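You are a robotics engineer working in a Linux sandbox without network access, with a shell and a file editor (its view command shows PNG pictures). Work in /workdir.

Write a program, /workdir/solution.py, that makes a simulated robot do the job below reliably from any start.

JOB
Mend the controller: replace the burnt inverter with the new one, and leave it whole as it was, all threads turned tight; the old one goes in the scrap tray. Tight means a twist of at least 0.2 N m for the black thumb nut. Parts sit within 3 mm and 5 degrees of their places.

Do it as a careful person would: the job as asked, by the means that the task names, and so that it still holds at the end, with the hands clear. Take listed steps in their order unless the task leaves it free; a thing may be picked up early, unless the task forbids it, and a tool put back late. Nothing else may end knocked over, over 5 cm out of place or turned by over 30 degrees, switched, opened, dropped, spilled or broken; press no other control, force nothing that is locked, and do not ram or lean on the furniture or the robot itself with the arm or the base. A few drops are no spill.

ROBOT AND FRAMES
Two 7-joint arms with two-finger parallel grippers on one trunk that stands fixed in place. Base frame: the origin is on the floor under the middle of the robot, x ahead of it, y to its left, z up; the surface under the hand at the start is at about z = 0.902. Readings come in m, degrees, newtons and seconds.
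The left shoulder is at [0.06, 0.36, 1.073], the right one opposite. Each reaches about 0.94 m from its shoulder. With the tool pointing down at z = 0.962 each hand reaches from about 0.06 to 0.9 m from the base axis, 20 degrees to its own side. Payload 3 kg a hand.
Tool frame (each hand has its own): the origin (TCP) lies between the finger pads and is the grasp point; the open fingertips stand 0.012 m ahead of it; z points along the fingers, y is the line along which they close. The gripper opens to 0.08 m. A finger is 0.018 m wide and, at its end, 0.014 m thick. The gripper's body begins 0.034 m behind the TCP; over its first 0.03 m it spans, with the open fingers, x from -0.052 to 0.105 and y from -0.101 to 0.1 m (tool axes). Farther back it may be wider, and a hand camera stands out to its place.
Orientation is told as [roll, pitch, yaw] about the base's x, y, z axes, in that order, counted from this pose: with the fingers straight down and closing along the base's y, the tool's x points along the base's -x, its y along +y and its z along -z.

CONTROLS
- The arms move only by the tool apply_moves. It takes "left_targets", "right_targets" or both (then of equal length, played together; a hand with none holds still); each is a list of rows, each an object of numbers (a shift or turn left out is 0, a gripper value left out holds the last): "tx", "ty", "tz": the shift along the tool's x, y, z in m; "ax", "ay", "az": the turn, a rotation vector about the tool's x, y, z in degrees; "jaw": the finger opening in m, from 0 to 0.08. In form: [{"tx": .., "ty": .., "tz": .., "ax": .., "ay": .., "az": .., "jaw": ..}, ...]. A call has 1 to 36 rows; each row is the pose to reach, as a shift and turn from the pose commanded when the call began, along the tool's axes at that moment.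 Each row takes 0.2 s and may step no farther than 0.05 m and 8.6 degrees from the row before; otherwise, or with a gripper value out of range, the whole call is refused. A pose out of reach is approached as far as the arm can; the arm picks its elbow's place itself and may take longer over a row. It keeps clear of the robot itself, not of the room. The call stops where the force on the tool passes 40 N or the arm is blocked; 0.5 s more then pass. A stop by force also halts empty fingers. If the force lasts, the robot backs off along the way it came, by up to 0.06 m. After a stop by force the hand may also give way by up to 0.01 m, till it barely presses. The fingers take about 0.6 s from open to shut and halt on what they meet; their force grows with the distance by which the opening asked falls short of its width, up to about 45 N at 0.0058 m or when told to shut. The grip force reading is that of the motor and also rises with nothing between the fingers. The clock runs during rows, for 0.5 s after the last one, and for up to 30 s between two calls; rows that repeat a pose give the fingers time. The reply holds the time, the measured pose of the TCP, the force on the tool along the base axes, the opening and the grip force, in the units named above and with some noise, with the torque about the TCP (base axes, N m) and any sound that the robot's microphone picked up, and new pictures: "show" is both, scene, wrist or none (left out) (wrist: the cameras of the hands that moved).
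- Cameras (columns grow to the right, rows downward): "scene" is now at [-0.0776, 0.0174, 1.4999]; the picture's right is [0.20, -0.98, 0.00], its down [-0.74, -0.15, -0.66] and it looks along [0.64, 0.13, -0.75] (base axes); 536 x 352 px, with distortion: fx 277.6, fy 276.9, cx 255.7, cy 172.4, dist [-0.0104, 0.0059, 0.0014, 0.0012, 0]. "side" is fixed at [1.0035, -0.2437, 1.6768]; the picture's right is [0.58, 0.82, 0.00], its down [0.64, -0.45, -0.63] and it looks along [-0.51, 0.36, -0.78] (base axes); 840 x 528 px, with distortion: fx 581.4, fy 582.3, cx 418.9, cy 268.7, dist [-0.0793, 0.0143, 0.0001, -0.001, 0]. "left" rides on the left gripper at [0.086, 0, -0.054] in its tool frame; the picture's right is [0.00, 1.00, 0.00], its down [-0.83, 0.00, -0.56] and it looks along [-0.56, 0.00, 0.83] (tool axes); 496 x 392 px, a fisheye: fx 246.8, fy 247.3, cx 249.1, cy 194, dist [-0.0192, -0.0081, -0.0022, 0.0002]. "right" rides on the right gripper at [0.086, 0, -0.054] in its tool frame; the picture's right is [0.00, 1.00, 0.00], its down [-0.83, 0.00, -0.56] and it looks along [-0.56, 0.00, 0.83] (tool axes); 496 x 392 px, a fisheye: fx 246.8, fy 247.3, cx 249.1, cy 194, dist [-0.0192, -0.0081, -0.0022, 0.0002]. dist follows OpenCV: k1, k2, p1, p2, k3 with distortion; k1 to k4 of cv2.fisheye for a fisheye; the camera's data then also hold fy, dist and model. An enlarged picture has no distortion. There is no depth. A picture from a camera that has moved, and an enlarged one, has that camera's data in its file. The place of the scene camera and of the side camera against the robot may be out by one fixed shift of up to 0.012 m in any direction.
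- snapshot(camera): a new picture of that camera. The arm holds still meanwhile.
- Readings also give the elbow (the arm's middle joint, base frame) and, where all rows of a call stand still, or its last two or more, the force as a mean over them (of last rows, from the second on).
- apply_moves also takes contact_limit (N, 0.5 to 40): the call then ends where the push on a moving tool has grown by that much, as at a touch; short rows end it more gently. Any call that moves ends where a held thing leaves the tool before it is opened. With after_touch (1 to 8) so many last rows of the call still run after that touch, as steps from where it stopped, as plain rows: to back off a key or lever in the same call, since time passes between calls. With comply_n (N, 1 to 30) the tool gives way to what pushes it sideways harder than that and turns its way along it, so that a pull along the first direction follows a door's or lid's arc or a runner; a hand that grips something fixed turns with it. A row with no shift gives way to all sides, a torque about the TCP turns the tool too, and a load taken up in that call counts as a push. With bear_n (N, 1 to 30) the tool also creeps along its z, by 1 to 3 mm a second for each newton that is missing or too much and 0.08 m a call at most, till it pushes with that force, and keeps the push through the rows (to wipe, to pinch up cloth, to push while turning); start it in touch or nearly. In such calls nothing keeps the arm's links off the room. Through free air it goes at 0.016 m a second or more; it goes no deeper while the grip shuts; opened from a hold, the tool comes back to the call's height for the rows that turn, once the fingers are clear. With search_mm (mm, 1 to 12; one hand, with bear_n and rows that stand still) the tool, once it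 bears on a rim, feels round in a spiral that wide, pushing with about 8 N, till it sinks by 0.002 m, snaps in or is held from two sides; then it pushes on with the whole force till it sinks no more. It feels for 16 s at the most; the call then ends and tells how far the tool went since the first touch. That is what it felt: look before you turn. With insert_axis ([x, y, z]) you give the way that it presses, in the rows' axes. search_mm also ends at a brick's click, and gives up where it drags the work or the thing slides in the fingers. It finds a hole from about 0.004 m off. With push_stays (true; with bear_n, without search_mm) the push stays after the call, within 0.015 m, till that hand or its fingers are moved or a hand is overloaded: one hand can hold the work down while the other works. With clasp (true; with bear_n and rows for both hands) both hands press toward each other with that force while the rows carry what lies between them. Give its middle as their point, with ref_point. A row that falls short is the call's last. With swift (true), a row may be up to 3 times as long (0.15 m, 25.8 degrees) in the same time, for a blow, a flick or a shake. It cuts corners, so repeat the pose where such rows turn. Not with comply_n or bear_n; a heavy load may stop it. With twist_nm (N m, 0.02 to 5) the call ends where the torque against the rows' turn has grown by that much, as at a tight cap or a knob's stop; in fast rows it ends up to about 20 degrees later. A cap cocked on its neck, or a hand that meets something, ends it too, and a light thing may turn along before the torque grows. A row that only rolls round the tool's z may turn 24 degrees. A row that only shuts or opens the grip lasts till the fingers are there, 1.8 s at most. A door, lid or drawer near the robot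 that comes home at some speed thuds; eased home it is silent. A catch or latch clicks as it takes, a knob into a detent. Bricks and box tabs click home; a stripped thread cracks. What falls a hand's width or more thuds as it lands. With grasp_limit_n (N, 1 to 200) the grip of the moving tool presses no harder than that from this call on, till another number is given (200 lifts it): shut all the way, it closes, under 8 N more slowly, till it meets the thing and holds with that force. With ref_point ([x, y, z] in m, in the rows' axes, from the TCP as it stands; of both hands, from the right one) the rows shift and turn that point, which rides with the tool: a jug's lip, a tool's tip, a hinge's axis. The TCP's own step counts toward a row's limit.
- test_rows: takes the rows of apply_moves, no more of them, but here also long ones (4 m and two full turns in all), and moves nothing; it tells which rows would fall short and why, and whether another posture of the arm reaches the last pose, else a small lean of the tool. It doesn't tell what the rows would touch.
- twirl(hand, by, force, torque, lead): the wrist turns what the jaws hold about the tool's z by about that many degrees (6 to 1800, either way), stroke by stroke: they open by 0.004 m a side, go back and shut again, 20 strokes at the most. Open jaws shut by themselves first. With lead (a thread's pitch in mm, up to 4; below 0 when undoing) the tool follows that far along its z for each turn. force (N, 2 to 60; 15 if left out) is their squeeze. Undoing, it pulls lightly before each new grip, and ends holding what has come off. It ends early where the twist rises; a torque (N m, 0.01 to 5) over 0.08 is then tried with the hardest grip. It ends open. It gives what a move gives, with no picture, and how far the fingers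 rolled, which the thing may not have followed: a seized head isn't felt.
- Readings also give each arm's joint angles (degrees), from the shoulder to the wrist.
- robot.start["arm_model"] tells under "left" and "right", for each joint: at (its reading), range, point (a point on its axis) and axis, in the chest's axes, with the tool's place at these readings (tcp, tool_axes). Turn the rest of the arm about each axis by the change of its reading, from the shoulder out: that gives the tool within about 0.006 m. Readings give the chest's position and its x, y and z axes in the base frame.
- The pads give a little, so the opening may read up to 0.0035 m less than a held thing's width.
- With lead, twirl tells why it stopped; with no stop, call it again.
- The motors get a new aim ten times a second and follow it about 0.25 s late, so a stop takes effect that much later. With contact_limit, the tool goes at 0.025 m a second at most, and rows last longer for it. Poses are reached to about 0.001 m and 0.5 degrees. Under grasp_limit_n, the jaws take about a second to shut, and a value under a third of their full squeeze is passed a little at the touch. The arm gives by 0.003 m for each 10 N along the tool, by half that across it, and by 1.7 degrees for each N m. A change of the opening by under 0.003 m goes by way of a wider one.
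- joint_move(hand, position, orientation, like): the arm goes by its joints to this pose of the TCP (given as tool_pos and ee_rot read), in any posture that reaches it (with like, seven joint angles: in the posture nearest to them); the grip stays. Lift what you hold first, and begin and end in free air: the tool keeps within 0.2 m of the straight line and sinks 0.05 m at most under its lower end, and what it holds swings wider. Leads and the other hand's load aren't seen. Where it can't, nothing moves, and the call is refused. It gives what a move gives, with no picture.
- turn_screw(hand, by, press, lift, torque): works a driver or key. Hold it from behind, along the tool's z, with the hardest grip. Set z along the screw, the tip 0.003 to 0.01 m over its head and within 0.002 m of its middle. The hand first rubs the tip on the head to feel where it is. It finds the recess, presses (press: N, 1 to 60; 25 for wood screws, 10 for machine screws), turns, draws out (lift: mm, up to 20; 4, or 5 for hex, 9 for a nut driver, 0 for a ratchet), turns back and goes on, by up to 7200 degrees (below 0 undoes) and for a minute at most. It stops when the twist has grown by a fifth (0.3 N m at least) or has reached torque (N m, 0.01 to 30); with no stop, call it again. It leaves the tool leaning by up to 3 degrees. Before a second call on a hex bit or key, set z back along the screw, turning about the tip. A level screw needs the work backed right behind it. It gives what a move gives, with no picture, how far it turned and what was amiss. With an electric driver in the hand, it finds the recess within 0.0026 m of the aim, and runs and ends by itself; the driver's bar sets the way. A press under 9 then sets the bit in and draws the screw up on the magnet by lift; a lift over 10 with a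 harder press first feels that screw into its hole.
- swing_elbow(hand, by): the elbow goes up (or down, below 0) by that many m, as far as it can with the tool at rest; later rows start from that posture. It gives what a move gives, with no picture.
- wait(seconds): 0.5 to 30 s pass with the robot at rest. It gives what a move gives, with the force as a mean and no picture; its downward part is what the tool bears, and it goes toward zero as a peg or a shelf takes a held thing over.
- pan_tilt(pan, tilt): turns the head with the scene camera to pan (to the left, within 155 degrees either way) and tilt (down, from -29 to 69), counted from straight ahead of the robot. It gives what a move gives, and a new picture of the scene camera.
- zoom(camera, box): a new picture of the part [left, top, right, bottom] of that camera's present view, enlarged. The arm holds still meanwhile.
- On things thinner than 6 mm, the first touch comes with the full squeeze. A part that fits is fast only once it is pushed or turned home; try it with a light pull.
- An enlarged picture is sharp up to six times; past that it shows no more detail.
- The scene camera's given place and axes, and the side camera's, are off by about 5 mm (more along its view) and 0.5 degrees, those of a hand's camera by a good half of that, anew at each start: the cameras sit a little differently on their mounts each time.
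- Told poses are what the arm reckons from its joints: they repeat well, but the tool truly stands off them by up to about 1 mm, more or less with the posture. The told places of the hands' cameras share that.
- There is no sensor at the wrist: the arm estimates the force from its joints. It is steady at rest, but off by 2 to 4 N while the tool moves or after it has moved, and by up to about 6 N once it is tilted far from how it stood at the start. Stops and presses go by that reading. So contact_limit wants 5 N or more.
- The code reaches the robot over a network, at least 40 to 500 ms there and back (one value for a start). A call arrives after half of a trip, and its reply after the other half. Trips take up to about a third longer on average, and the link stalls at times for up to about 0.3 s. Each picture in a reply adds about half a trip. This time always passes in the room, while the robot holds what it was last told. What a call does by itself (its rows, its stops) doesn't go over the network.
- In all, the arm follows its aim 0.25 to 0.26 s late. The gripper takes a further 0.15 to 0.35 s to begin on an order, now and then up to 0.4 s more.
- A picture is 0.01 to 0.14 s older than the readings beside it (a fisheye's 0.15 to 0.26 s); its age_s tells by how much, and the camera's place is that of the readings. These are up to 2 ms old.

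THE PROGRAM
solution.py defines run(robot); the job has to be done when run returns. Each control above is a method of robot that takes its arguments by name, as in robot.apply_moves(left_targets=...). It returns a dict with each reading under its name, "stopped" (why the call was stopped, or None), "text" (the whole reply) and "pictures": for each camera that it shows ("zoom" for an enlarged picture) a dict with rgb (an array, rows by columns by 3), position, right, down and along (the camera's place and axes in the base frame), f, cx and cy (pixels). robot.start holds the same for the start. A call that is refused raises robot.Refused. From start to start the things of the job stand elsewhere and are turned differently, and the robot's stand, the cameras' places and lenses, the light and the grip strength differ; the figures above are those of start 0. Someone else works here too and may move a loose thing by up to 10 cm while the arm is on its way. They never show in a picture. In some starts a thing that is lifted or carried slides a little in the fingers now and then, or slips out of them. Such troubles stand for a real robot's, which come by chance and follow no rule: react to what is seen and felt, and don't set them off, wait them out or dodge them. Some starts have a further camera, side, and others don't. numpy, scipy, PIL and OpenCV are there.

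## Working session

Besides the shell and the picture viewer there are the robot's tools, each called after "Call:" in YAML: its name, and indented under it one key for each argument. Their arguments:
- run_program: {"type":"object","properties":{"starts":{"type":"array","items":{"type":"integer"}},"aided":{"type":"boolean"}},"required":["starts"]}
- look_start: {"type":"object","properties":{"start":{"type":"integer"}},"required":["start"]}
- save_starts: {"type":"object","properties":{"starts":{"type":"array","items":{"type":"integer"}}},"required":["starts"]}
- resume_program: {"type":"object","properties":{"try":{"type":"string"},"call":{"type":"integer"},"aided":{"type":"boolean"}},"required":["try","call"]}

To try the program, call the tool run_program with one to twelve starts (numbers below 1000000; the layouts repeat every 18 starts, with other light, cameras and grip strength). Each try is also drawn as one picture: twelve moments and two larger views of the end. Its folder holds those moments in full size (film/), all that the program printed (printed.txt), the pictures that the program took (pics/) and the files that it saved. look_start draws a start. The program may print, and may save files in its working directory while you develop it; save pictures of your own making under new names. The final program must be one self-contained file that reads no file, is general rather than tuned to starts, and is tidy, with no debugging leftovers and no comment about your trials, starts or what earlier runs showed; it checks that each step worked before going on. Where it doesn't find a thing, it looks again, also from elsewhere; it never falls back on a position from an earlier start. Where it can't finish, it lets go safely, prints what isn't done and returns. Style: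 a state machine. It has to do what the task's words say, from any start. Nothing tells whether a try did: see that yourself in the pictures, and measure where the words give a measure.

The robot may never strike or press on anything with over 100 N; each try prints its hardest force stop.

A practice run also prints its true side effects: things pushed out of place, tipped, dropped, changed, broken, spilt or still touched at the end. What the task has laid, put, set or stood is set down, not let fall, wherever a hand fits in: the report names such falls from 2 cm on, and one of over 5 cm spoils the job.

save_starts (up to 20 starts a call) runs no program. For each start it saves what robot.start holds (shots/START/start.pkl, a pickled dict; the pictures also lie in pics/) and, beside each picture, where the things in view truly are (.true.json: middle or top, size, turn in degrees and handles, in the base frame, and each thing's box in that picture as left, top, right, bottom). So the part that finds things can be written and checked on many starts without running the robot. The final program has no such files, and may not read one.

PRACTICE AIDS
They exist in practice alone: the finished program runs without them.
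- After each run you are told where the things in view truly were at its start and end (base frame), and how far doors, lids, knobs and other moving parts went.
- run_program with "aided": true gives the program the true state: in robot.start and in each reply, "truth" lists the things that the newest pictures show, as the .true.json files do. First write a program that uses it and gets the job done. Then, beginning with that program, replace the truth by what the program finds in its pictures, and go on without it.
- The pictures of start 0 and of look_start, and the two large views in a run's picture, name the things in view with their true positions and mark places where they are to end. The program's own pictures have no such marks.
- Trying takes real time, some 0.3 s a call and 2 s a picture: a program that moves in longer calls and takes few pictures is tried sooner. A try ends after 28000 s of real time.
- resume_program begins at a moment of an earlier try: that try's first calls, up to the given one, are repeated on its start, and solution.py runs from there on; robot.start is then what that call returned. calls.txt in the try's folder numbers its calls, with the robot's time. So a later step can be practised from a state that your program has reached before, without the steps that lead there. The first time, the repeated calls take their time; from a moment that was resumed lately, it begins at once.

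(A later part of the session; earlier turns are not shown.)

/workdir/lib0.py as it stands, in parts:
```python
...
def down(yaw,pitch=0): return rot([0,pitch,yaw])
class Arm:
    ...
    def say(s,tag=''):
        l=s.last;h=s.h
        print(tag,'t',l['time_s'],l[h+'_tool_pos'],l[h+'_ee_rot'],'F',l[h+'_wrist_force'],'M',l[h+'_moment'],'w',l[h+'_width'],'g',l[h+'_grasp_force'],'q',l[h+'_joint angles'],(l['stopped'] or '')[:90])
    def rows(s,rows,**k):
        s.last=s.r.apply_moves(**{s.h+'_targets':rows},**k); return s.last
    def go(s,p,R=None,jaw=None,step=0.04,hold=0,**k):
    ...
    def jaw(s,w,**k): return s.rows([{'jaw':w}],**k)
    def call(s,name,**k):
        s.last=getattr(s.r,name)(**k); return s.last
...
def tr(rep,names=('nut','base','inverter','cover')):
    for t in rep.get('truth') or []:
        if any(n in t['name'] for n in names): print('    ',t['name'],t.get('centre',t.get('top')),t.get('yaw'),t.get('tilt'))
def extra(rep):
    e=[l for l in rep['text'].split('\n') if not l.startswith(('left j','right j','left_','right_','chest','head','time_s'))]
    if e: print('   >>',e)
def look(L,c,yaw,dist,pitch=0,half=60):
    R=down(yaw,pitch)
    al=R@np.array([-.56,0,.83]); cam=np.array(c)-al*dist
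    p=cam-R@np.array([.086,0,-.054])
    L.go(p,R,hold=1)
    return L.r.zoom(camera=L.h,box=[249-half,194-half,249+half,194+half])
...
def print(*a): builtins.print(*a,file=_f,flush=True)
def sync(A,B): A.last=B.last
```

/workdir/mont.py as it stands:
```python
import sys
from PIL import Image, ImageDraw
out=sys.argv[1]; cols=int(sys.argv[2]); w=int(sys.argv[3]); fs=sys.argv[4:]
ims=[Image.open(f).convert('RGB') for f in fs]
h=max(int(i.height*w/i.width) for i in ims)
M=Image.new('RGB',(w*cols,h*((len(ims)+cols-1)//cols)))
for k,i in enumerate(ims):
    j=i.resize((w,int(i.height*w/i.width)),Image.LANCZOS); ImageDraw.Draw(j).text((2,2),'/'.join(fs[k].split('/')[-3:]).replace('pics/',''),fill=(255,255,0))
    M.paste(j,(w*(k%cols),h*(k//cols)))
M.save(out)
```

View /workdir/v/a.png

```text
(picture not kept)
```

```bash
cd /workdir; cat lib0.py > solution.py; cat >> solution.py <<'E'
def run(robot):
    L=Arm(robot,'left'); Rr=Arm(robot,'right')
    L.go([.58,.1,1.15],down(0))
    L.call('joint_move',hand='left',position=[.58,.25,1.15],orientation=[0,0,0],like=[14,5,12,105,0,70,26])
    sync(Rr,L)
    Rr.go([.57,-.2,1.05],down(90),hold=1);Rr.go([.57,-.2,.95],down(90),step=.02); Rr.jaw(0); Rr.go([.57,-.2,.97],down(90))
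    Rr.go([.55,-.38,.97],down(90));Rr.go([.55,-.38,.945],down(90),contact_limit=6); Rr.jaw(.08);Rr.go([.55,-.38,1.1],down(90))
    c=np.array([0.5965,0.030,.97])
    ex=np.array([np.cos(np.radians(-98)),np.sin(np.radians(-98)),0]); ey=np.array([-ex[1],ex[0],0])
    L.go(c+[0,0,.06],down(-98),jaw=.055,hold=1)
    L.go(c+[0,0,-.002],down(-98),step=.015,hold=1,contact_limit=8); L.say()
    L.jaw(0,grasp_limit_n=200); L.say('shut')
    sync(Rr,L)
    R=down(82,-28); tip=c+ex*.05-ey*.034; tip[2]=.926+.0045
    p=tip-R[:,2]*.012
    Rr.go(p+ex*.08+[0,0,.12],R,jaw=.08); Rr.say()
    Rr.go(p+ex*.01+[0,0,.02],R,contact_limit=8); Rr.say(); extra(Rr.last)
    Rr.go(p+[0,0,.004],R,contact_limit=8); Rr.say(); extra(Rr.last)
    Rr.go(p+[0,0,-.01],R,contact_limit=8,step=.002); Rr.say();extra(Rr.last)
    Rr.go(Rr.p+[0,0,-.009],R,hold=2); Rr.say('press'); extra(Rr.last)
    robot.zoom(camera='side',box=[300,200,540,400])
    for i in range(12):
        L.rows([{'tz':-.0015}]*3); print(L.p,L.last['left_wrist_force'],L.last['right_wrist_force'],L.last['stopped']); extra(L.last)
    z=robot.zoom(camera='side',box=[300,200,540,400]); tr(z,['base','inv'])
E
```

```text
(no output)
```

Call:
resume_program:
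  try: "runs/006_start0"
  call: 83
  aided: true

```text
start 0: the program ran to its end; ended at 426 s after 32 calls; force stops 0; side effects: mc base is still touched; mc burnt is still touched; picture: runs/011_start0/film.png
truly, at the start (base frame, m): motor controller base middle [0.6, 0.05, 0.95], turned -98.0 degrees; inverter middle [0.696, 0.091, 0.923], turned -119.0 degrees; blue controller cover middle [0.6, 0.05, 0.953], turned -98.0 degrees; black thumb nut middle [0.608, 0.11, 0.987], turned -98.0 degrees; black thumb nut middle [0.592, -0.009, 0.987], turned -98.0 degrees; scrap top [0.707, -0.143, 0.906], turned 160.0 degrees; spares holder middle [0.7, 0.19, 0.909], turned -90.0 degrees; scrap tray middle [0.707, -0.143, 0.919], turned 160.0 degrees; parts scale middle [0.698, -0.45, 0.911], turned -90.0 degrees; parts scale tare button middle [0.612, -0.505, 0.921], slid to -0.0 (shut 0.0, open 0.002); safety goggles middle [0.898, 0.15, 0.939], turned -70.0 degrees
truly, at the end (base frame, m): motor controller base middle [0.599, 0.05, 0.95], turned -97.0 degrees; inverter middle [0.602, 0.07, 0.949], turned -97.0 degrees; inverter middle [0.696, 0.091, 0.923], turned -119.0 degrees; blue controller cover middle [0.55, -0.379, 0.929], turned -89.0 degrees; black thumb nut middle [0.53, 0.25, 0.909], turned 68.0 degrees; black thumb nut middle [0.53, 0.199, 0.909], turned 68.0 degrees; burnt inverter middle [0.596, 0.03, 0.967], turned -98.0 degrees; scrap top [0.707, -0.143, 0.906], turned 160.0 degrees; scrap tray middle [0.707, -0.143, 0.919], turned 160.0 degrees; spares holder middle [0.7, 0.19, 0.909], turned -90.0 degrees; left rework bench drawer middle [0.696, -0.071, 0.778], slid to 0.0 (shut 0.0, open 0.415); safety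 goggles middle [0.898, 0.15, 0.939], turned -70.0 degrees; pliers middle [0.942, -0.105, 0.91], turned -60.0 degrees
truly, parts that move: parts scale tare button slides from 0 (shut) to 2 (open) mm: -0 at the start, -0 to -0 on the way, -0 at the end; left rework bench drawer slides from 0 (shut) to 415 (open) mm: 0 at the start, 0 to 0 on the way, 0 at the end; right rework bench drawer slides from 0 (shut) to 415 (open) mm: 0 at the start, 0 to 0 on the way, 0 at the end
```

```bash
cd /workdir; R=$(ls -d runs/* | tail -1); echo $R; tail -1 $R/calls.txt; cut -c1-190 $R/log.txt
```

```text
runs/011_start0
115 425.7 s zoom
 t 396.3 [0.5967, 0.0298, 0.9685] [0.2, 0.2, -98.3] F [-0.9, -0.3, 0.8] M [0.0, -0.21, -0.07] w 0.055 g 0.0 q [15.4, 21.0, 17.7, 107.0, -8.1, 53.1, -61.4] 
shut t 397.7 [0.5969, 0.0298, 0.9687] [0.3, 0.2, -98.3] F [-0.2, -0.7, 0.7] M [0.0, -0.22, -0.12] w 0.0372 g 44.7 q [15.4, 20.9, 17.7, 107.0, -8.1, 53.0, -61.4] 
 t 399.9 [0.5446, -0.0989, 1.0611] [0.2, -27.9, 81.8] F [-3.7, -0.4, 5.8] M [-0.14, -0.24, -0.66] w 0.0798 g 0.1 q [14.5, -4.5, 8.8, 129.9, 35.6, 45.1, -82.0] 
 t 406.6 [0.5538, -0.0301, 0.9613] [-0.2, -28.1, 82.1] F [-2.2, -0.8, 4.3] M [-0.01, -0.07, -0.34] w 0.0798 g 0.1 q [-26.5, 19.3, 58.5, 129.3, 14.9, 23.7, -66.9] 
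 t 408.0 [0.5553, -0.0207, 0.9447] [0.3, -27.9, 81.9] F [-1.1, -0.8, 3.3] M [-0.03, 0.12, -0.14] w 0.0798 g 0.0 q [-24.4, 23.5, 56.8, 128.4, 8.5, 21.9, -62.2] 
 t 409.7 [0.5547, -0.0212, 0.9403] [-0.4, -28.1, 82.2] F [-2.4, 0.0, 4.1] M [-0.19, 0.11, -0.34] w 0.0798 g 0.1 q [-23.9, 23.8, 56.3, 129.0, 8.2, 20.4, -62.3] stopped in row 5 (right hand): 
   >> ["stopped in row 5 (right hand): the force on the tool changed by as much as was asked; the commanded pose now lies on the row's line, as far along as the tool got"]
press t 410.9 [0.555, -0.0209, 0.9392] [-1.7, -27.9, 82.5] F [-9.3, -6.7, 24.0] M [-0.18, -0.47, -0.65] w 0.0793 g 0.1 q [-22.9, 23.5, 55.5, 129.4, 7.5, 19.0, -61.7] 
[0.5968 0.0298 0.9685] [2.3, -0.2, -0.9] [-9.4, -6.7, 23.6] None
[0.5968 0.0298 0.9685] [3.3, -1.1, -4.6] [-9.5, -6.5, 24.3] None
[0.5968 0.0298 0.9685] [4.0, -1.4, -6.7] [-9.6, -5.8, 24.4] None
[0.5963 0.03   0.9692] [3.9, -1.2, -8.7] [-10.2, -6.5, 24.0] None
[0.5962 0.0298 0.9703] [5.1, -0.9, -9.8] [-10.9, -5.5, 25.9] None
[0.5963 0.0299 0.9718] [2.5, -0.7, -10.6] [-9.8, -5.2, 23.7] None
[0.5964 0.0292 0.9788] [0.1, 0.3, -0.9] [-8.5, -4.4, 22.7] None
   >> ['heard: pop']
[0.5962 0.0295 0.9809] [0.1, -0.2, -0.5] [-9.5, -4.5, 22.2] None
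[0.5962 0.0295 0.9824] [0.0, -0.1, -0.5] [-9.8, -4.0, 22.5] None
[0.5962 0.0296 0.9837] [-0.2, 0.2, -0.3] [-9.3, -3.5, 22.8] None
[0.5959 0.0296 0.9854] [0.0, 0.4, -0.3] [-9.0, -3.8, 21.8] None
[0.5964 0.0296 0.9866] [-0.3, 0.1, -0.4] [-8.6, -3.8, 23.3] None
     motor controller base [0.599, 0.05, 0.95] -97.0 0
     inverter [0.602, 0.07, 0.949] -97.0 0
     inverter [0.696, 0.091, 0.923] -119.0 0
     burnt inverter [0.596, 0.03, 0.967] -98.0 0
```

```bash
cd /workdir
cat lib0.py > solution.py; cat >> solution.py <<'E'
def run(robot):
    L=Arm(robot,'left'); Rr=Arm(robot,'right')
    ex=np.array([np.cos(np.radians(-98)),np.sin(np.radians(-98)),0]); ey=np.array([-ex[1],ex[0],0])
    Rr.go(Rr.p+[0,0,.015]); Rr.go(Rr.p+ex*.04+[0,0,.05]); Rr.go([.5,-.4,1.2],down(0))
    sync(L,Rr)
    L.go(L.p+[0,0,.08],step=.02,hold=1)
    robot.zoom(camera='left',box=[169,170,329,330])
    L.go([.707,-.143,1.05],down(-30,-12)); L.go([.707,-.143,.965],down(-30,-12)); L.say()
    L.go([.707,-.143,.94],down(-30,-12),contact_limit=5,step=.003); L.say('set')
    L.jaw(.055); extra(L.last); L.go([.6,0,1.1],down(0)); extra(L.last)
    c=[.5965,.03,.935]
    for yaw,pitch in ((-8,20),(-98,25),(-188,10)):
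        z=look(L,c,yaw,.2,pitch=pitch,half=42)
    tr(z,['base','inv'])
    n=np.array([.696,.091,.944])
    L.go(n+[0,0,.12],down(-119),jaw=.06,hold=1); L.go(n+[0,0,.03],down(-119),hold=1);L.go(n+[0,0,-.002],down(-119),contact_limit=6,hold=1); L.say('at new'); extra(L.last)
    L.jaw(0); L.say('shut')
    L.go(n+[0,0,.12],down(-119)); c=np.array([0.5965,0.030,.968])
    L.go(c+[0,0,.09],down(-97.5),hold=1);L.go(c+[0,0,.02],down(-97.5),hold=1,contact_limit=6); L.say()
    z=robot.zoom(camera='left',box=[169,170,329,330]); tr(z,['base','inv'])
    L.go(c+[0,0,.012],down(-97.5),hold=1,contact_limit=6); L.say()
    for i in range(14):
        L.rows([{'tz':.0015}]*3); print(L.p,L.last['left_wrist_force'],L.last['stopped']); extra(L.last)
    z=robot.zoom(camera='left',box=[169,170,329,330]); tr(z,['base','inv'])
E
```

```text
(no output)
```

Call:
resume_program:
  try: "runs/011_start0"
  call: 115
  aided: true

```text
start 0: the program ran to its end; ended at 484 s after 40 calls; force stops 0; side effects: mc driver1 is still touched; picture: runs/012_start0/film.png
truly, at the start (base frame, m): motor controller base middle [0.6, 0.05, 0.95], turned -98.0 degrees; inverter middle [0.696, 0.091, 0.923], turned -119.0 degrees; blue controller cover middle [0.6, 0.05, 0.953], turned -98.0 degrees; black thumb nut middle [0.608, 0.11, 0.987], turned -98.0 degrees; black thumb nut middle [0.592, -0.009, 0.987], turned -98.0 degrees; scrap top [0.707, -0.143, 0.906], turned 160.0 degrees; spares holder middle [0.7, 0.19, 0.909], turned -90.0 degrees; scrap tray middle [0.707, -0.143, 0.919], turned 160.0 degrees; parts scale middle [0.698, -0.45, 0.911], turned -90.0 degrees; parts scale tare button middle [0.612, -0.505, 0.921], slid to -0.0 (shut 0.0, open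 0.002); safety goggles middle [0.898, 0.15, 0.939], turned -70.0 degrees
truly, at the end (base frame, m): motor controller base middle [0.599, 0.05, 0.95], turned -97.0 degrees; inverter middle [0.602, 0.07, 0.949], turned -97.0 degrees; inverter middle [0.597, 0.03, 0.949], turned -98.0 degrees; blue controller cover middle [0.55, -0.379, 0.929], turned -89.0 degrees; black thumb nut middle [0.53, 0.25, 0.909], turned 68.0 degrees; black thumb nut middle [0.53, 0.199, 0.909], turned 68.0 degrees; burnt inverter middle [0.694, -0.138, 0.914], turned -29.0 degrees; scrap top [0.707, -0.143, 0.906], turned 160.0 degrees; spares holder middle [0.7, 0.19, 0.909], turned -90.0 degrees; scrap tray middle [0.707, -0.143, 0.919], turned 160.0 degrees; left rework bench drawer middle [0.696, -0.071, 0.778], slid to 0.0 (shut 0.0, open 0.415); safety goggles middle [0.898, 0.15, 0.939], turned -70.0 degrees; parts scale tare button middle [0.612, -0.505, 0.921], slid to -0.0 (shut 0.0, open 0.002); parts scale middle [0.698, -0.45, 0.911], turned -90.0 degrees; pliers middle [0.942, -0.105, 0.91], turned -60.0 degrees
truly, parts that move: parts scale tare button slides from 0 (shut) to 2 (open) mm: -0 at the start, -0 to -0 on the way, -0 at the end; left rework bench drawer slides from 0 (shut) to 415 (open) mm: 0 at the start, 0 to 0 on the way, 0 at the end; right rework bench drawer slides from 0 (shut) to 415 (open) mm: 0 at the start, 0 to 0 on the way, 0 at the end
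```

```bash
cd /workdir; R=$(ls -d runs/* | tail -1); echo $R; tail -1 $R/calls.txt; cut -c1-190 $R/log.txt;  python mont.py v/a.png 3 496 $(ls $R/pics/*zoom.png | tail -6)
```

```text
runs/012_start0
155 483.9 s zoom
 t 436.7 [0.7062, -0.1423, 0.9649] [0.0, -11.6, -30.1] F [-0.6, -0.4, 0.3] M [0.02, -0.05, -0.14] w 0.0372 g 45.0 q [34.1, 53.0, 7.3, 56.4, -8.6, 59.6, 11.5] 
set t 439.1 [0.7071, -0.1426, 0.9462] [0.0, -12.2, -30.1] F [-0.3, -0.6, 0.8] M [0.02, -0.18, 0.25] w 0.0372 g 45.2 q [34.1, 53.6, 7.1, 58.2, -8.8, 56.6, 11.7] stopped in row 9 (left hand): 
     motor controller base [0.599, 0.05, 0.95] -97.0 0
     inverter [0.602, 0.07, 0.949] -97.0 0
     inverter [0.696, 0.091, 0.923] -119.0 0
     burnt inverter [0.694, -0.138, 0.914] -29.0 90
at new t 457.2 [0.6957, 0.0904, 0.9414] [-0.1, 0.2, -119.0] F [-0.4, 0.7, 0.4] M [0.03, -0.16, -0.01] w 0.0602 g 0.1 q [11.0, 33.2, 14.5, 91.7, -9.8, 56.4, -90.4] 
shut t 458.9 [0.6962, 0.0906, 0.9415] [-0.4, 0.0, -119.0] F [0.1, 1.0, 0.4] M [-0.04, -0.05, -0.01] w 0.0372 g 45.0 q [10.9, 33.4, 14.6, 91.2, -9.5, 57.0, -90.6] 
 t 465.5 [0.5968, 0.0298, 0.9882] [0.2, -0.1, -97.4] F [-0.8, 0.8, 0.3] M [0.04, -0.23, -0.07] w 0.0372 g 44.7 q [16.5, 19.3, 16.5, 106.1, -6.5, 55.3, -61.6] 
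     motor controller base [0.599, 0.05, 0.95] -97.0 0
     inverter [0.602, 0.07, 0.949] -97.0 0
     inverter [0.597, 0.03, 0.97] -98.0 1
     burnt inverter [0.694, -0.138, 0.914] -29.0 90
 t 466.8 [0.5968, 0.0298, 0.9803] [-0.4, 0.2, -97.4] F [-1.0, 1.0, -0.2] M [-0.11, -0.2, -0.21] w 0.0372 g 44.9 q [16.7, 20.2, 16.4, 105.9, -6.8, 55.3, -61.5] 
[0.597  0.0298 0.9787] [-1.0, 0.7, 0.1] None
[0.5969 0.0295 0.9771] [-1.2, 0.4, 0.1] None
[0.597  0.0301 0.9762] [-1.0, 1.1, 0.1] None
[0.5972 0.03   0.9748] [-1.0, 0.9, 2.3] None
[0.5971 0.0298 0.974 ] [-0.9, 0.9, 3.2] None
[0.5972 0.0298 0.9739] [-1.9, 1.7, 6.8] None
[0.5971 0.0298 0.9738] [-3.0, 2.2, 8.7] None
[0.5972 0.0299 0.9726] [-2.8, 2.4, 9.7] None
[0.5972 0.0299 0.972 ] [-3.4, 2.8, 11.5] None
[0.5972 0.0299 0.9715] [-4.0, 2.9, 13.8] None
[0.5971 0.03   0.9688] [-3.7, 3.1, 11.6] None
   >> ['heard: snap']
[0.5973 0.0302 0.9681] [-3.7, 3.1, 12.3] None
[0.5973 0.0302 0.9677] [-4.5, 3.5, 14.5] None
[0.5973 0.0302 0.9677] [-5.1, 4.1, 16.6] None
     motor controller base [0.599, 0.05, 0.95] -97.0 0
     inverter [0.602, 0.07, 0.949] -97.0 0
     inverter [0.597, 0.03, 0.949] -98.0 0
     burnt inverter [0.694, -0.138, 0.914] -29.0 90
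```

View /workdir/v/a.png

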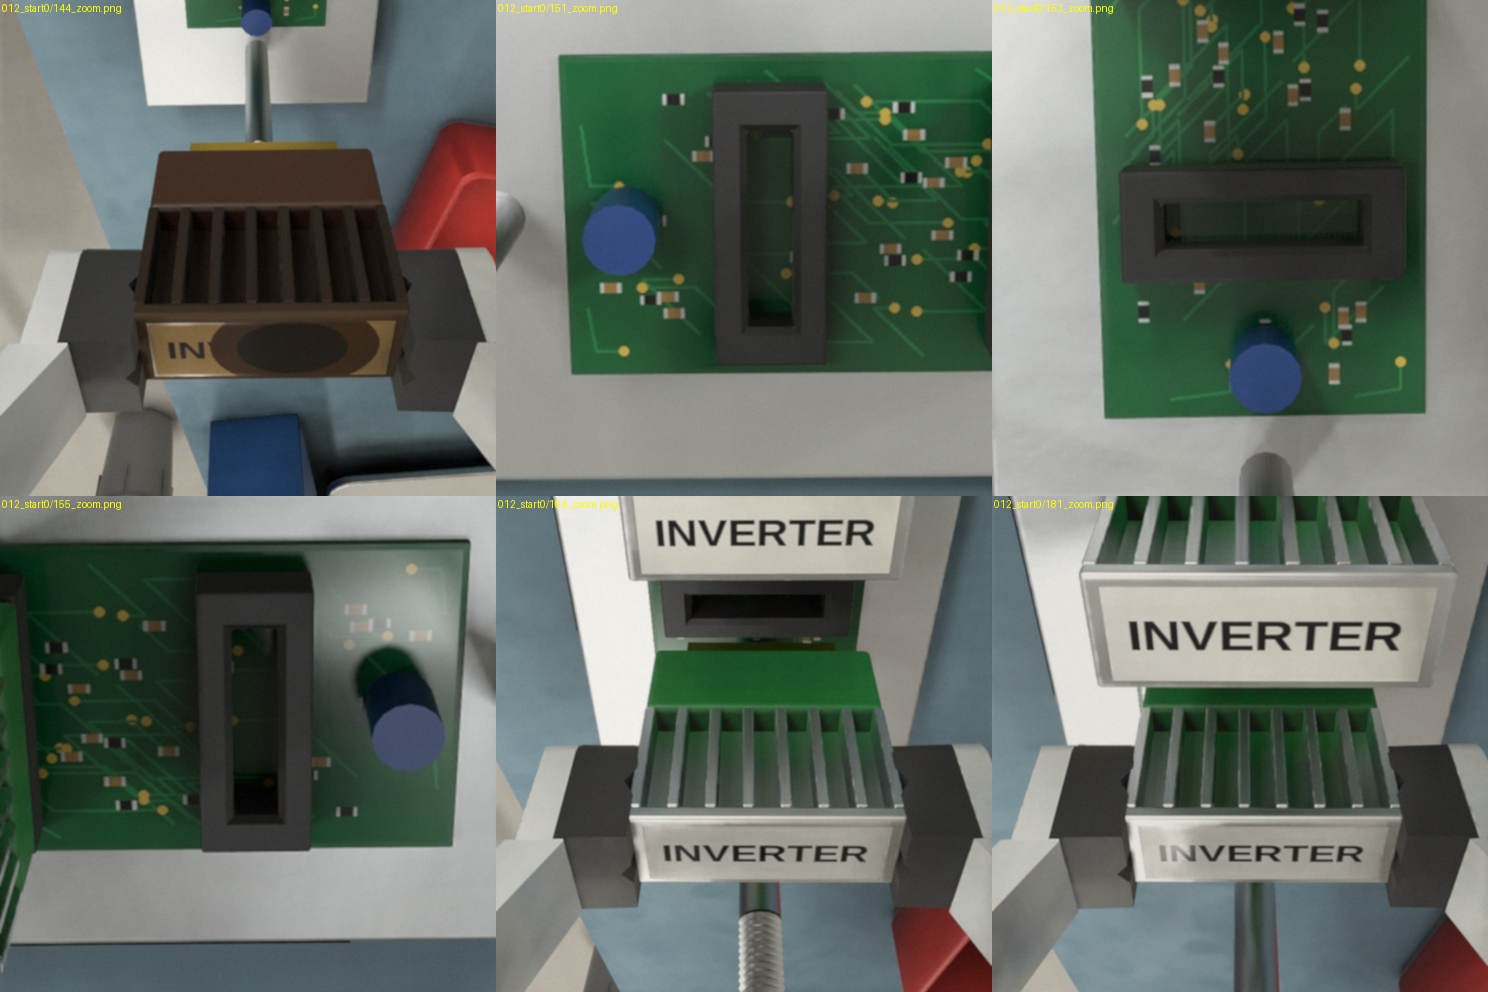

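```bash
cd /workdir; cat lib0.py > solution.py; cat >> solution.py <<'E'
def run(robot):
    L=Arm(robot,'left'); Rr=Arm(robot,'right')
    L.rows([{'tz':-.005}]); L.jaw(.055); L.go(L.p+[0,0,.08]); L.go([.55,.3,1.1],down(0))
    sync(Rr,L)
    Rr.go([.55,-.379,1.05],down(91),hold=1);Rr.go([.55,-.379,.95],down(91),step=.02,hold=1); Rr.jaw(0); Rr.go([.55,-.379,1.06],down(91))
    c=np.array([.5993,.05,.974])
    Rr.go(c+[0,0,.09],down(82.5),hold=1); robot.zoom(camera='right',box=[129,70,369,310])
    Rr.go(c+[0,0,.028],down(82.5),hold=1,contact_limit=6); Rr.say()
    z=robot.zoom(camera='right',box=[199,110,299,210]); tr(z,['base','cover'])
    Rr.go(c+[0,0,-.005],down(82.5),contact_limit=6,step=.003); Rr.say(); extra(Rr.last)
    z=robot.zoom(camera='right',box=[199,110,299,210]); tr(z,['base','cover'])
    Rr.jaw(.08); Rr.go(Rr.p+[0,0,.08]); Rr.go([.55,-.3,1.15],down(0))
    sync(L,Rr)
    n=np.array([.53,.25,.916])
    L.go(n+[0,0,.04],down(38),jaw=.045,hold=1); L.go(n,down(38),step=.015,hold=1); L.jaw(0,grasp_limit_n=20); L.say('nut')
    s=np.array([.6072,.1095,.998+.014])
    L.go(n+[0,0,.12],down(38)); L.go(s+[0,0,.02],down(60),hold=1);L.go(s+[0,0,.012],down(60),hold=1)
    z=robot.zoom(camera='left',box=[189,220,309,340]); tr(z,['base','nut'])
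    L.go(s+[0,0,-.02],down(60),contact_limit=5,step=.002); L.say('on'); extra(L.last)
    z=robot.zoom(camera='left',box=[189,220,309,340]); tr(z,['base','nut'])
    for i in range(12):
        L.rows([{'az':24.*k,'tz':.00125*24*k/360} for k in range(1,12)],twist_nm=.15); L.say('turned'); extra(L.last)
        if L.last['stopped']: break
        L.rows([{'jaw':.036}]+[{'az':-24.*k} for k in range(1,12)]+[{'az':-264,'jaw':0}])
        if i%3==0: z=robot.zoom(camera='left',box=[189,230,309,350]); tr(z,['nut','base'])
    z=robot.zoom(camera='left',box=[189,230,309,350]); tr(z,['nut','base'])
E
```

```text
(no output)
```

Call:
resume_program:
  try: "runs/012_start0"
  call: 155
  aided: true

```text
start 0: the program ran to its end; ended at 591 s after 47 calls; force stops 0; side effects: mc nut0 is still touched; picture: runs/013_start0/film.png
truly, at the start (base frame, m): motor controller base middle [0.6, 0.05, 0.95], turned -98.0 degrees; inverter middle [0.696, 0.091, 0.923], turned -119.0 degrees; blue controller cover middle [0.6, 0.05, 0.953], turned -98.0 degrees; black thumb nut middle [0.608, 0.11, 0.987], turned -98.0 degrees; black thumb nut middle [0.592, -0.009, 0.987], turned -98.0 degrees; scrap top [0.707, -0.143, 0.906], turned 160.0 degrees; spares holder middle [0.7, 0.19, 0.909], turned -90.0 degrees; scrap tray middle [0.707, -0.143, 0.919], turned 160.0 degrees; parts scale middle [0.698, -0.45, 0.911], turned -90.0 degrees; parts scale tare button middle [0.612, -0.505, 0.921], slid to -0.0 (shut 0.0, open 0.002); safety goggles middle [0.898, 0.15, 0.939], turned -70.0 degrees
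truly, at the end (base frame, m): motor controller base middle [0.6, 0.051, 0.95], turned -98.0 degrees; inverter middle [0.603, 0.071, 0.949], turned -98.0 degrees; inverter middle [0.598, 0.032, 0.949], turned -98.0 degrees; blue controller cover middle [0.601, 0.051, 0.953], turned -98.0 degrees; black thumb nut middle [0.608, 0.111, 0.987], turned 76.0 degrees; black thumb nut middle [0.53, 0.199, 0.909], turned 68.0 degrees; burnt inverter middle [0.694, -0.138, 0.914], turned -29.0 degrees; scrap top [0.707, -0.143, 0.906], turned 160.0 degrees; spares holder middle [0.7, 0.19, 0.909], turned -90.0 degrees; safety goggles middle [0.898, 0.15, 0.939], turned -70.0 degrees; scrap tray middle [0.707, -0.143, 0.919], turned 160.0 degrees; left rework bench drawer middle [0.696, -0.071, 0.778], slid to 0.0 (shut 0.0, open 0.415); parts scale tare button middle [0.612, -0.505, 0.921], slid to -0.0 (shut 0.0, open 0.002); parts scale middle [0.698, -0.45, 0.911], turned -90.0 degrees; pliers middle [0.942, -0.105, 0.91], turned -60.0 degrees
truly, parts that move: parts scale tare button slides from 0 (shut) to 2 (open) mm: -0 at the start, -0 to -0 on the way, -0 at the end; left rework bench drawer slides from 0 (shut) to 415 (open) mm: 0 at the start, 0 to 0 on the way, 0 at the end; right rework bench drawer slides from 0 (shut) to 415 (open) mm: 0 at the start, 0 to 0 on the way, 0 at the end
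```

```bash
cd /workdir; R=$(ls -d runs/* | tail -1); echo $R; tail -1 $R/calls.txt; cut -c1-230 $R/log.txt;  python mont.py v/a.png 3 420 $(ls $R/pics/*zoom.png | tail -n +2 | head -6)
```

```text
runs/013_start0
202 590.9 s zoom
 t 505.5 [0.5988, 0.0499, 1.003] [-0.1, -0.2, 82.1] F [-0.7, 1.5, -0.8] M [-0.33, 0.21, -0.12] w 0.0578 g 44.7 q [-5.5, 38.4, 54.6, 91.3, -33.2, 67.5, -25.9] 
     motor controller base [0.599, 0.05, 0.95] -97.0 0
     blue controller cover [0.599, 0.05, 0.982] -98.0 1
 t 508.6 [0.5991, 0.0504, 0.9747] [-0.1, -0.2, 82.6] F [-2.0, 0.3, 3.2] M [-0.09, -0.1, -0.01] w 0.0578 g 45.1 q [-4.7, 40.1, 52.9, 92.7, -34.6, 64.6, -25.6] stopped in row 12 (right hand): the force on the tool changed by as much
   >> ["stopped in row 12 (right hand): the force on the tool changed by as much as was asked; the commanded pose now lies on the row's line, as far along as the tool got"]
     motor controller base [0.599, 0.05, 0.95] -97.0 0
     blue controller cover [0.6, 0.05, 0.954] -97.0 0
nut t 518.9 [0.5293, 0.2495, 0.9158] [0.1, -0.1, 37.9] F [-1.5, 0.0, 0.1] M [0.03, -0.31, -0.08] w 0.0245 g 18.2 q [3.3, 3.3, 9.9, 140.4, -1.2, 36.3, 52.0] 
     motor controller base [0.599, 0.05, 0.95] -97.0 0
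     black thumb nut [0.608, 0.11, 1.017] 89.0 0
     black thumb nut [0.53, 0.199, 0.909] 68.0 0
on t 526.8 [0.6074, 0.1102, 1.0014] [-0.1, -0.1, 60.3] F [-1.5, 1.1, 1.1] M [-0.15, -0.15, -0.01] w 0.024 g 17.1 q [10.3, 13.6, 15.1, 112.0, -4.4, 54.9, 87.9] stopped in row 13 (left hand): the force on the tool changed by as much
   >> ["stopped in row 13 (left hand): the force on the tool changed by as much as was asked; the commanded pose now lies on the row's line, as far along as the tool got"]
     motor controller base [0.599, 0.05, 0.95] -98.0 0
     black thumb nut [0.607, 0.11, 0.994] 85.0 0
     black thumb nut [0.53, 0.199, 0.909] 68.0 0
turned t 529.7 [0.6073, 0.1101, 1.0004] [0.1, 0.0, 156.0] F [-1.6, 2.4, 2.0] M [0.06, -0.22, 0.0] w 0.0238 g 18.4 q [-18.2, 18.5, 45.9, 111.7, -15.7, 56.2, -168.9] 
     motor controller base [0.599, 0.05, 0.95] -98.0 0
     black thumb nut [0.607, 0.11, 0.994] 179.0 0
     black thumb nut [0.53, 0.199, 0.909] 68.0 0
turned t 537.3 [0.6076, 0.1104, 0.9994] [0.2, 0.1, 156.0] F [1.3, 3.9, 0.4] M [-0.07, -0.09, -0.09] w 0.0238 g 18.2 q [-16.9, 18.0, 44.4, 111.9, -14.9, 55.8, -169.5] 
turned t 545.2 [0.6075, 0.1104, 0.9986] [0.2, 0.1, 156.1] F [1.7, 2.9, 0.4] M [-0.02, 0.03, -0.15] w 0.0238 g 17.4 q [-12.8, 17.0, 39.8, 112.0, -13.0, 55.4, -170.7] 
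turned t 553.0 [0.6075, 0.1108, 0.9974] [-0.1, 0.3, 156.1] F [1.8, 2.8, 0.7] M [0.22, -0.06, 0.06] w 0.0238 g 17.3 q [-12.7, 17.0, 39.7, 112.2, -13.3, 55.1, -170.5] 
     motor controller base [0.6, 0.051, 0.95] -98.0 0
     black thumb nut [0.608, 0.11, 0.991] 89.0 0
     black thumb nut [0.53, 0.199, 0.909] 68.0 0
turned t 560.8 [0.608, 0.1107, 0.9973] [0.1, 0.0, 156.1] F [2.1, 1.6, 0.7] M [0.05, -0.05, 0.02] w 0.0238 g 17.4 q [-12.6, 17.2, 39.6, 111.9, -13.1, 55.4, -170.6] 
turned t 568.4 [0.6078, 0.1107, 0.9959] [-0.1, 0.2, 155.8] F [0.8, 4.1, -0.9] M [0.08, -0.25, -0.1] w 0.0238 g 17.4 q [-12.5, 17.2, 39.5, 112.2, -13.3, 55.0, -170.7] 
turned t 577.1 [0.6076, 0.1109, 0.9953] [0.0, 0.1, 156.5] F [0.3, 5.5, 2.1] M [-0.03, -0.06, -0.09] w 0.0238 g 16.6 q [-7.8, 16.2, 34.4, 112.2, -11.2, 54.7, -171.5] 
     motor controller base [0.599, 0.051, 0.95] -98.0 0
     black thumb nut [0.607, 0.11, 0.988] 0.0 0
     black thumb nut [0.53, 0.199, 0.909] 68.0 0
turned t 585.3 [0.6081, 0.1109, 0.9945] [0.0, 0.0, 156.0] F [2.4, 1.6, -0.2] M [-0.01, 0.17, -0.03] w 0.0238 g 17.2 q [-6.9, 16.2, 33.4, 112.1, -10.9, 54.7, -172.2] 
turned t 590.8 [0.6065, 0.1088, 0.994] [-0.1, -0.3, 53.2] F [0.2, -2.2, -0.2] M [0.01, -0.17, 0.13] w 0.0238 g 13.2 q [19.8, 13.6, 5.2, 112.6, -1.8, 53.7, 79.2] stopped in row 2 (left hand): the torque grew by the amount asked; th
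   >> ['stopped in row 2 (left hand): the torque grew by the amount asked; the commanded pose is now the measured one']
     motor controller base [0.6, 0.051, 0.95] -98.0 0
     black thumb nut [0.608, 0.111, 0.987] 76.0 0
     black thumb nut [0.53, 0.199, 0.909] 68.0 0
```

View /workdir/v/a.png

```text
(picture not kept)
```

```bash
cd /workdir
cat lib0.py > solution.py; cat >> solution.py <<'E'
def st(rep):
    return [(t['name'][:5],t['yaw'],t['centre'][2]) for t in rep['truth'] if 'base' in t['name'] or ('nut' in t['name'] and t['centre'][2]>.95)]
def run(robot):
    L=Arm(robot,'left')
    L.jaw(.036); L.go([.608,.111,.9945],down(40),hold=1)
    for i in range(4):
        L.call('wait',seconds=1); print('free',L.last['left_wrist_force'],L.last['left_moment'])
    L.jaw(0,grasp_limit_n=200); L.rows([{'tz':.004},{'tz':.008},{'tz':.008}])
    for i in range(22):
        m=[]
        for k in range(3):
            L.call('wait',seconds=.5); m.append(L.last['left_moment'][2])
        print(L.last['left_ee_rot'][2],L.last['left_wrist_force'],m,L.last['left_width'],st(L.last)); 
        L.rows([{'az':4}]); extra(L.last)
    z=robot.zoom(camera='left',box=[189,230,309,350]); tr(z,['nut','base'])
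E
```

```text
(no output)
```

Call:
resume_program:
  try: "runs/013_start0"
  call: 202
  aided: true

```text
start 0: the program ran to its end; ended at 693 s after 97 calls; force stops 0; side effects: mc nut0 is still touched; picture: runs/014_start0/film.png
truly, at the start (base frame, m): motor controller base middle [0.6, 0.05, 0.95], turned -98.0 degrees; inverter middle [0.696, 0.091, 0.923], turned -119.0 degrees; blue controller cover middle [0.6, 0.05, 0.953], turned -98.0 degrees; black thumb nut middle [0.608, 0.11, 0.987], turned -98.0 degrees; black thumb nut middle [0.592, -0.009, 0.987], turned -98.0 degrees; scrap top [0.707, -0.143, 0.906], turned 160.0 degrees; spares holder middle [0.7, 0.19, 0.909], turned -90.0 degrees; scrap tray middle [0.707, -0.143, 0.919], turned 160.0 degrees; parts scale middle [0.698, -0.45, 0.911], turned -90.0 degrees; parts scale tare button middle [0.612, -0.505, 0.921], slid to -0.0 (shut 0.0, open 0.002); safety goggles middle [0.898, 0.15, 0.939], turned -70.0 degrees
truly, at the end (base frame, m): motor controller base middle [0.601, 0.052, 0.95], turned -98.0 degrees; inverter middle [0.603, 0.071, 0.949], turned -98.0 degrees; inverter middle [0.598, 0.032, 0.949], turned -98.0 degrees; blue controller cover middle [0.601, 0.051, 0.953], turned -98.0 degrees; black thumb nut middle [0.609, 0.111, 0.987], turned 40.0 degrees; black thumb nut middle [0.53, 0.199, 0.909], turned 68.0 degrees; burnt inverter middle [0.694, -0.138, 0.914], turned -29.0 degrees; scrap top [0.707, -0.143, 0.906], turned 160.0 degrees; spares holder middle [0.7, 0.19, 0.909], turned -90.0 degrees; safety goggles middle [0.898, 0.15, 0.939], turned -70.0 degrees; scrap tray middle [0.707, -0.143, 0.919], turned 160.0 degrees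; left rework bench drawer middle [0.696, -0.071, 0.778], slid to 0.0 (shut 0.0, open 0.415); parts scale tare button middle [0.612, -0.505, 0.921], slid to -0.0 (shut 0.0, open 0.002); parts scale middle [0.698, -0.45, 0.911], turned -90.0 degrees; pliers middle [0.942, -0.105, 0.91], turned -60.0 degrees
truly, parts that move: parts scale tare button slides from 0 (shut) to 2 (open) mm: -0 at the start, -0 to -0 on the way, -0 at the end; left rework bench drawer slides from 0 (shut) to 415 (open) mm: 0 at the start, 0 to 0 on the way, 0 at the end; right rework bench drawer slides from 0 (shut) to 415 (open) mm: 0 at the start, 0 to 0 on the way, 0 at the end
```

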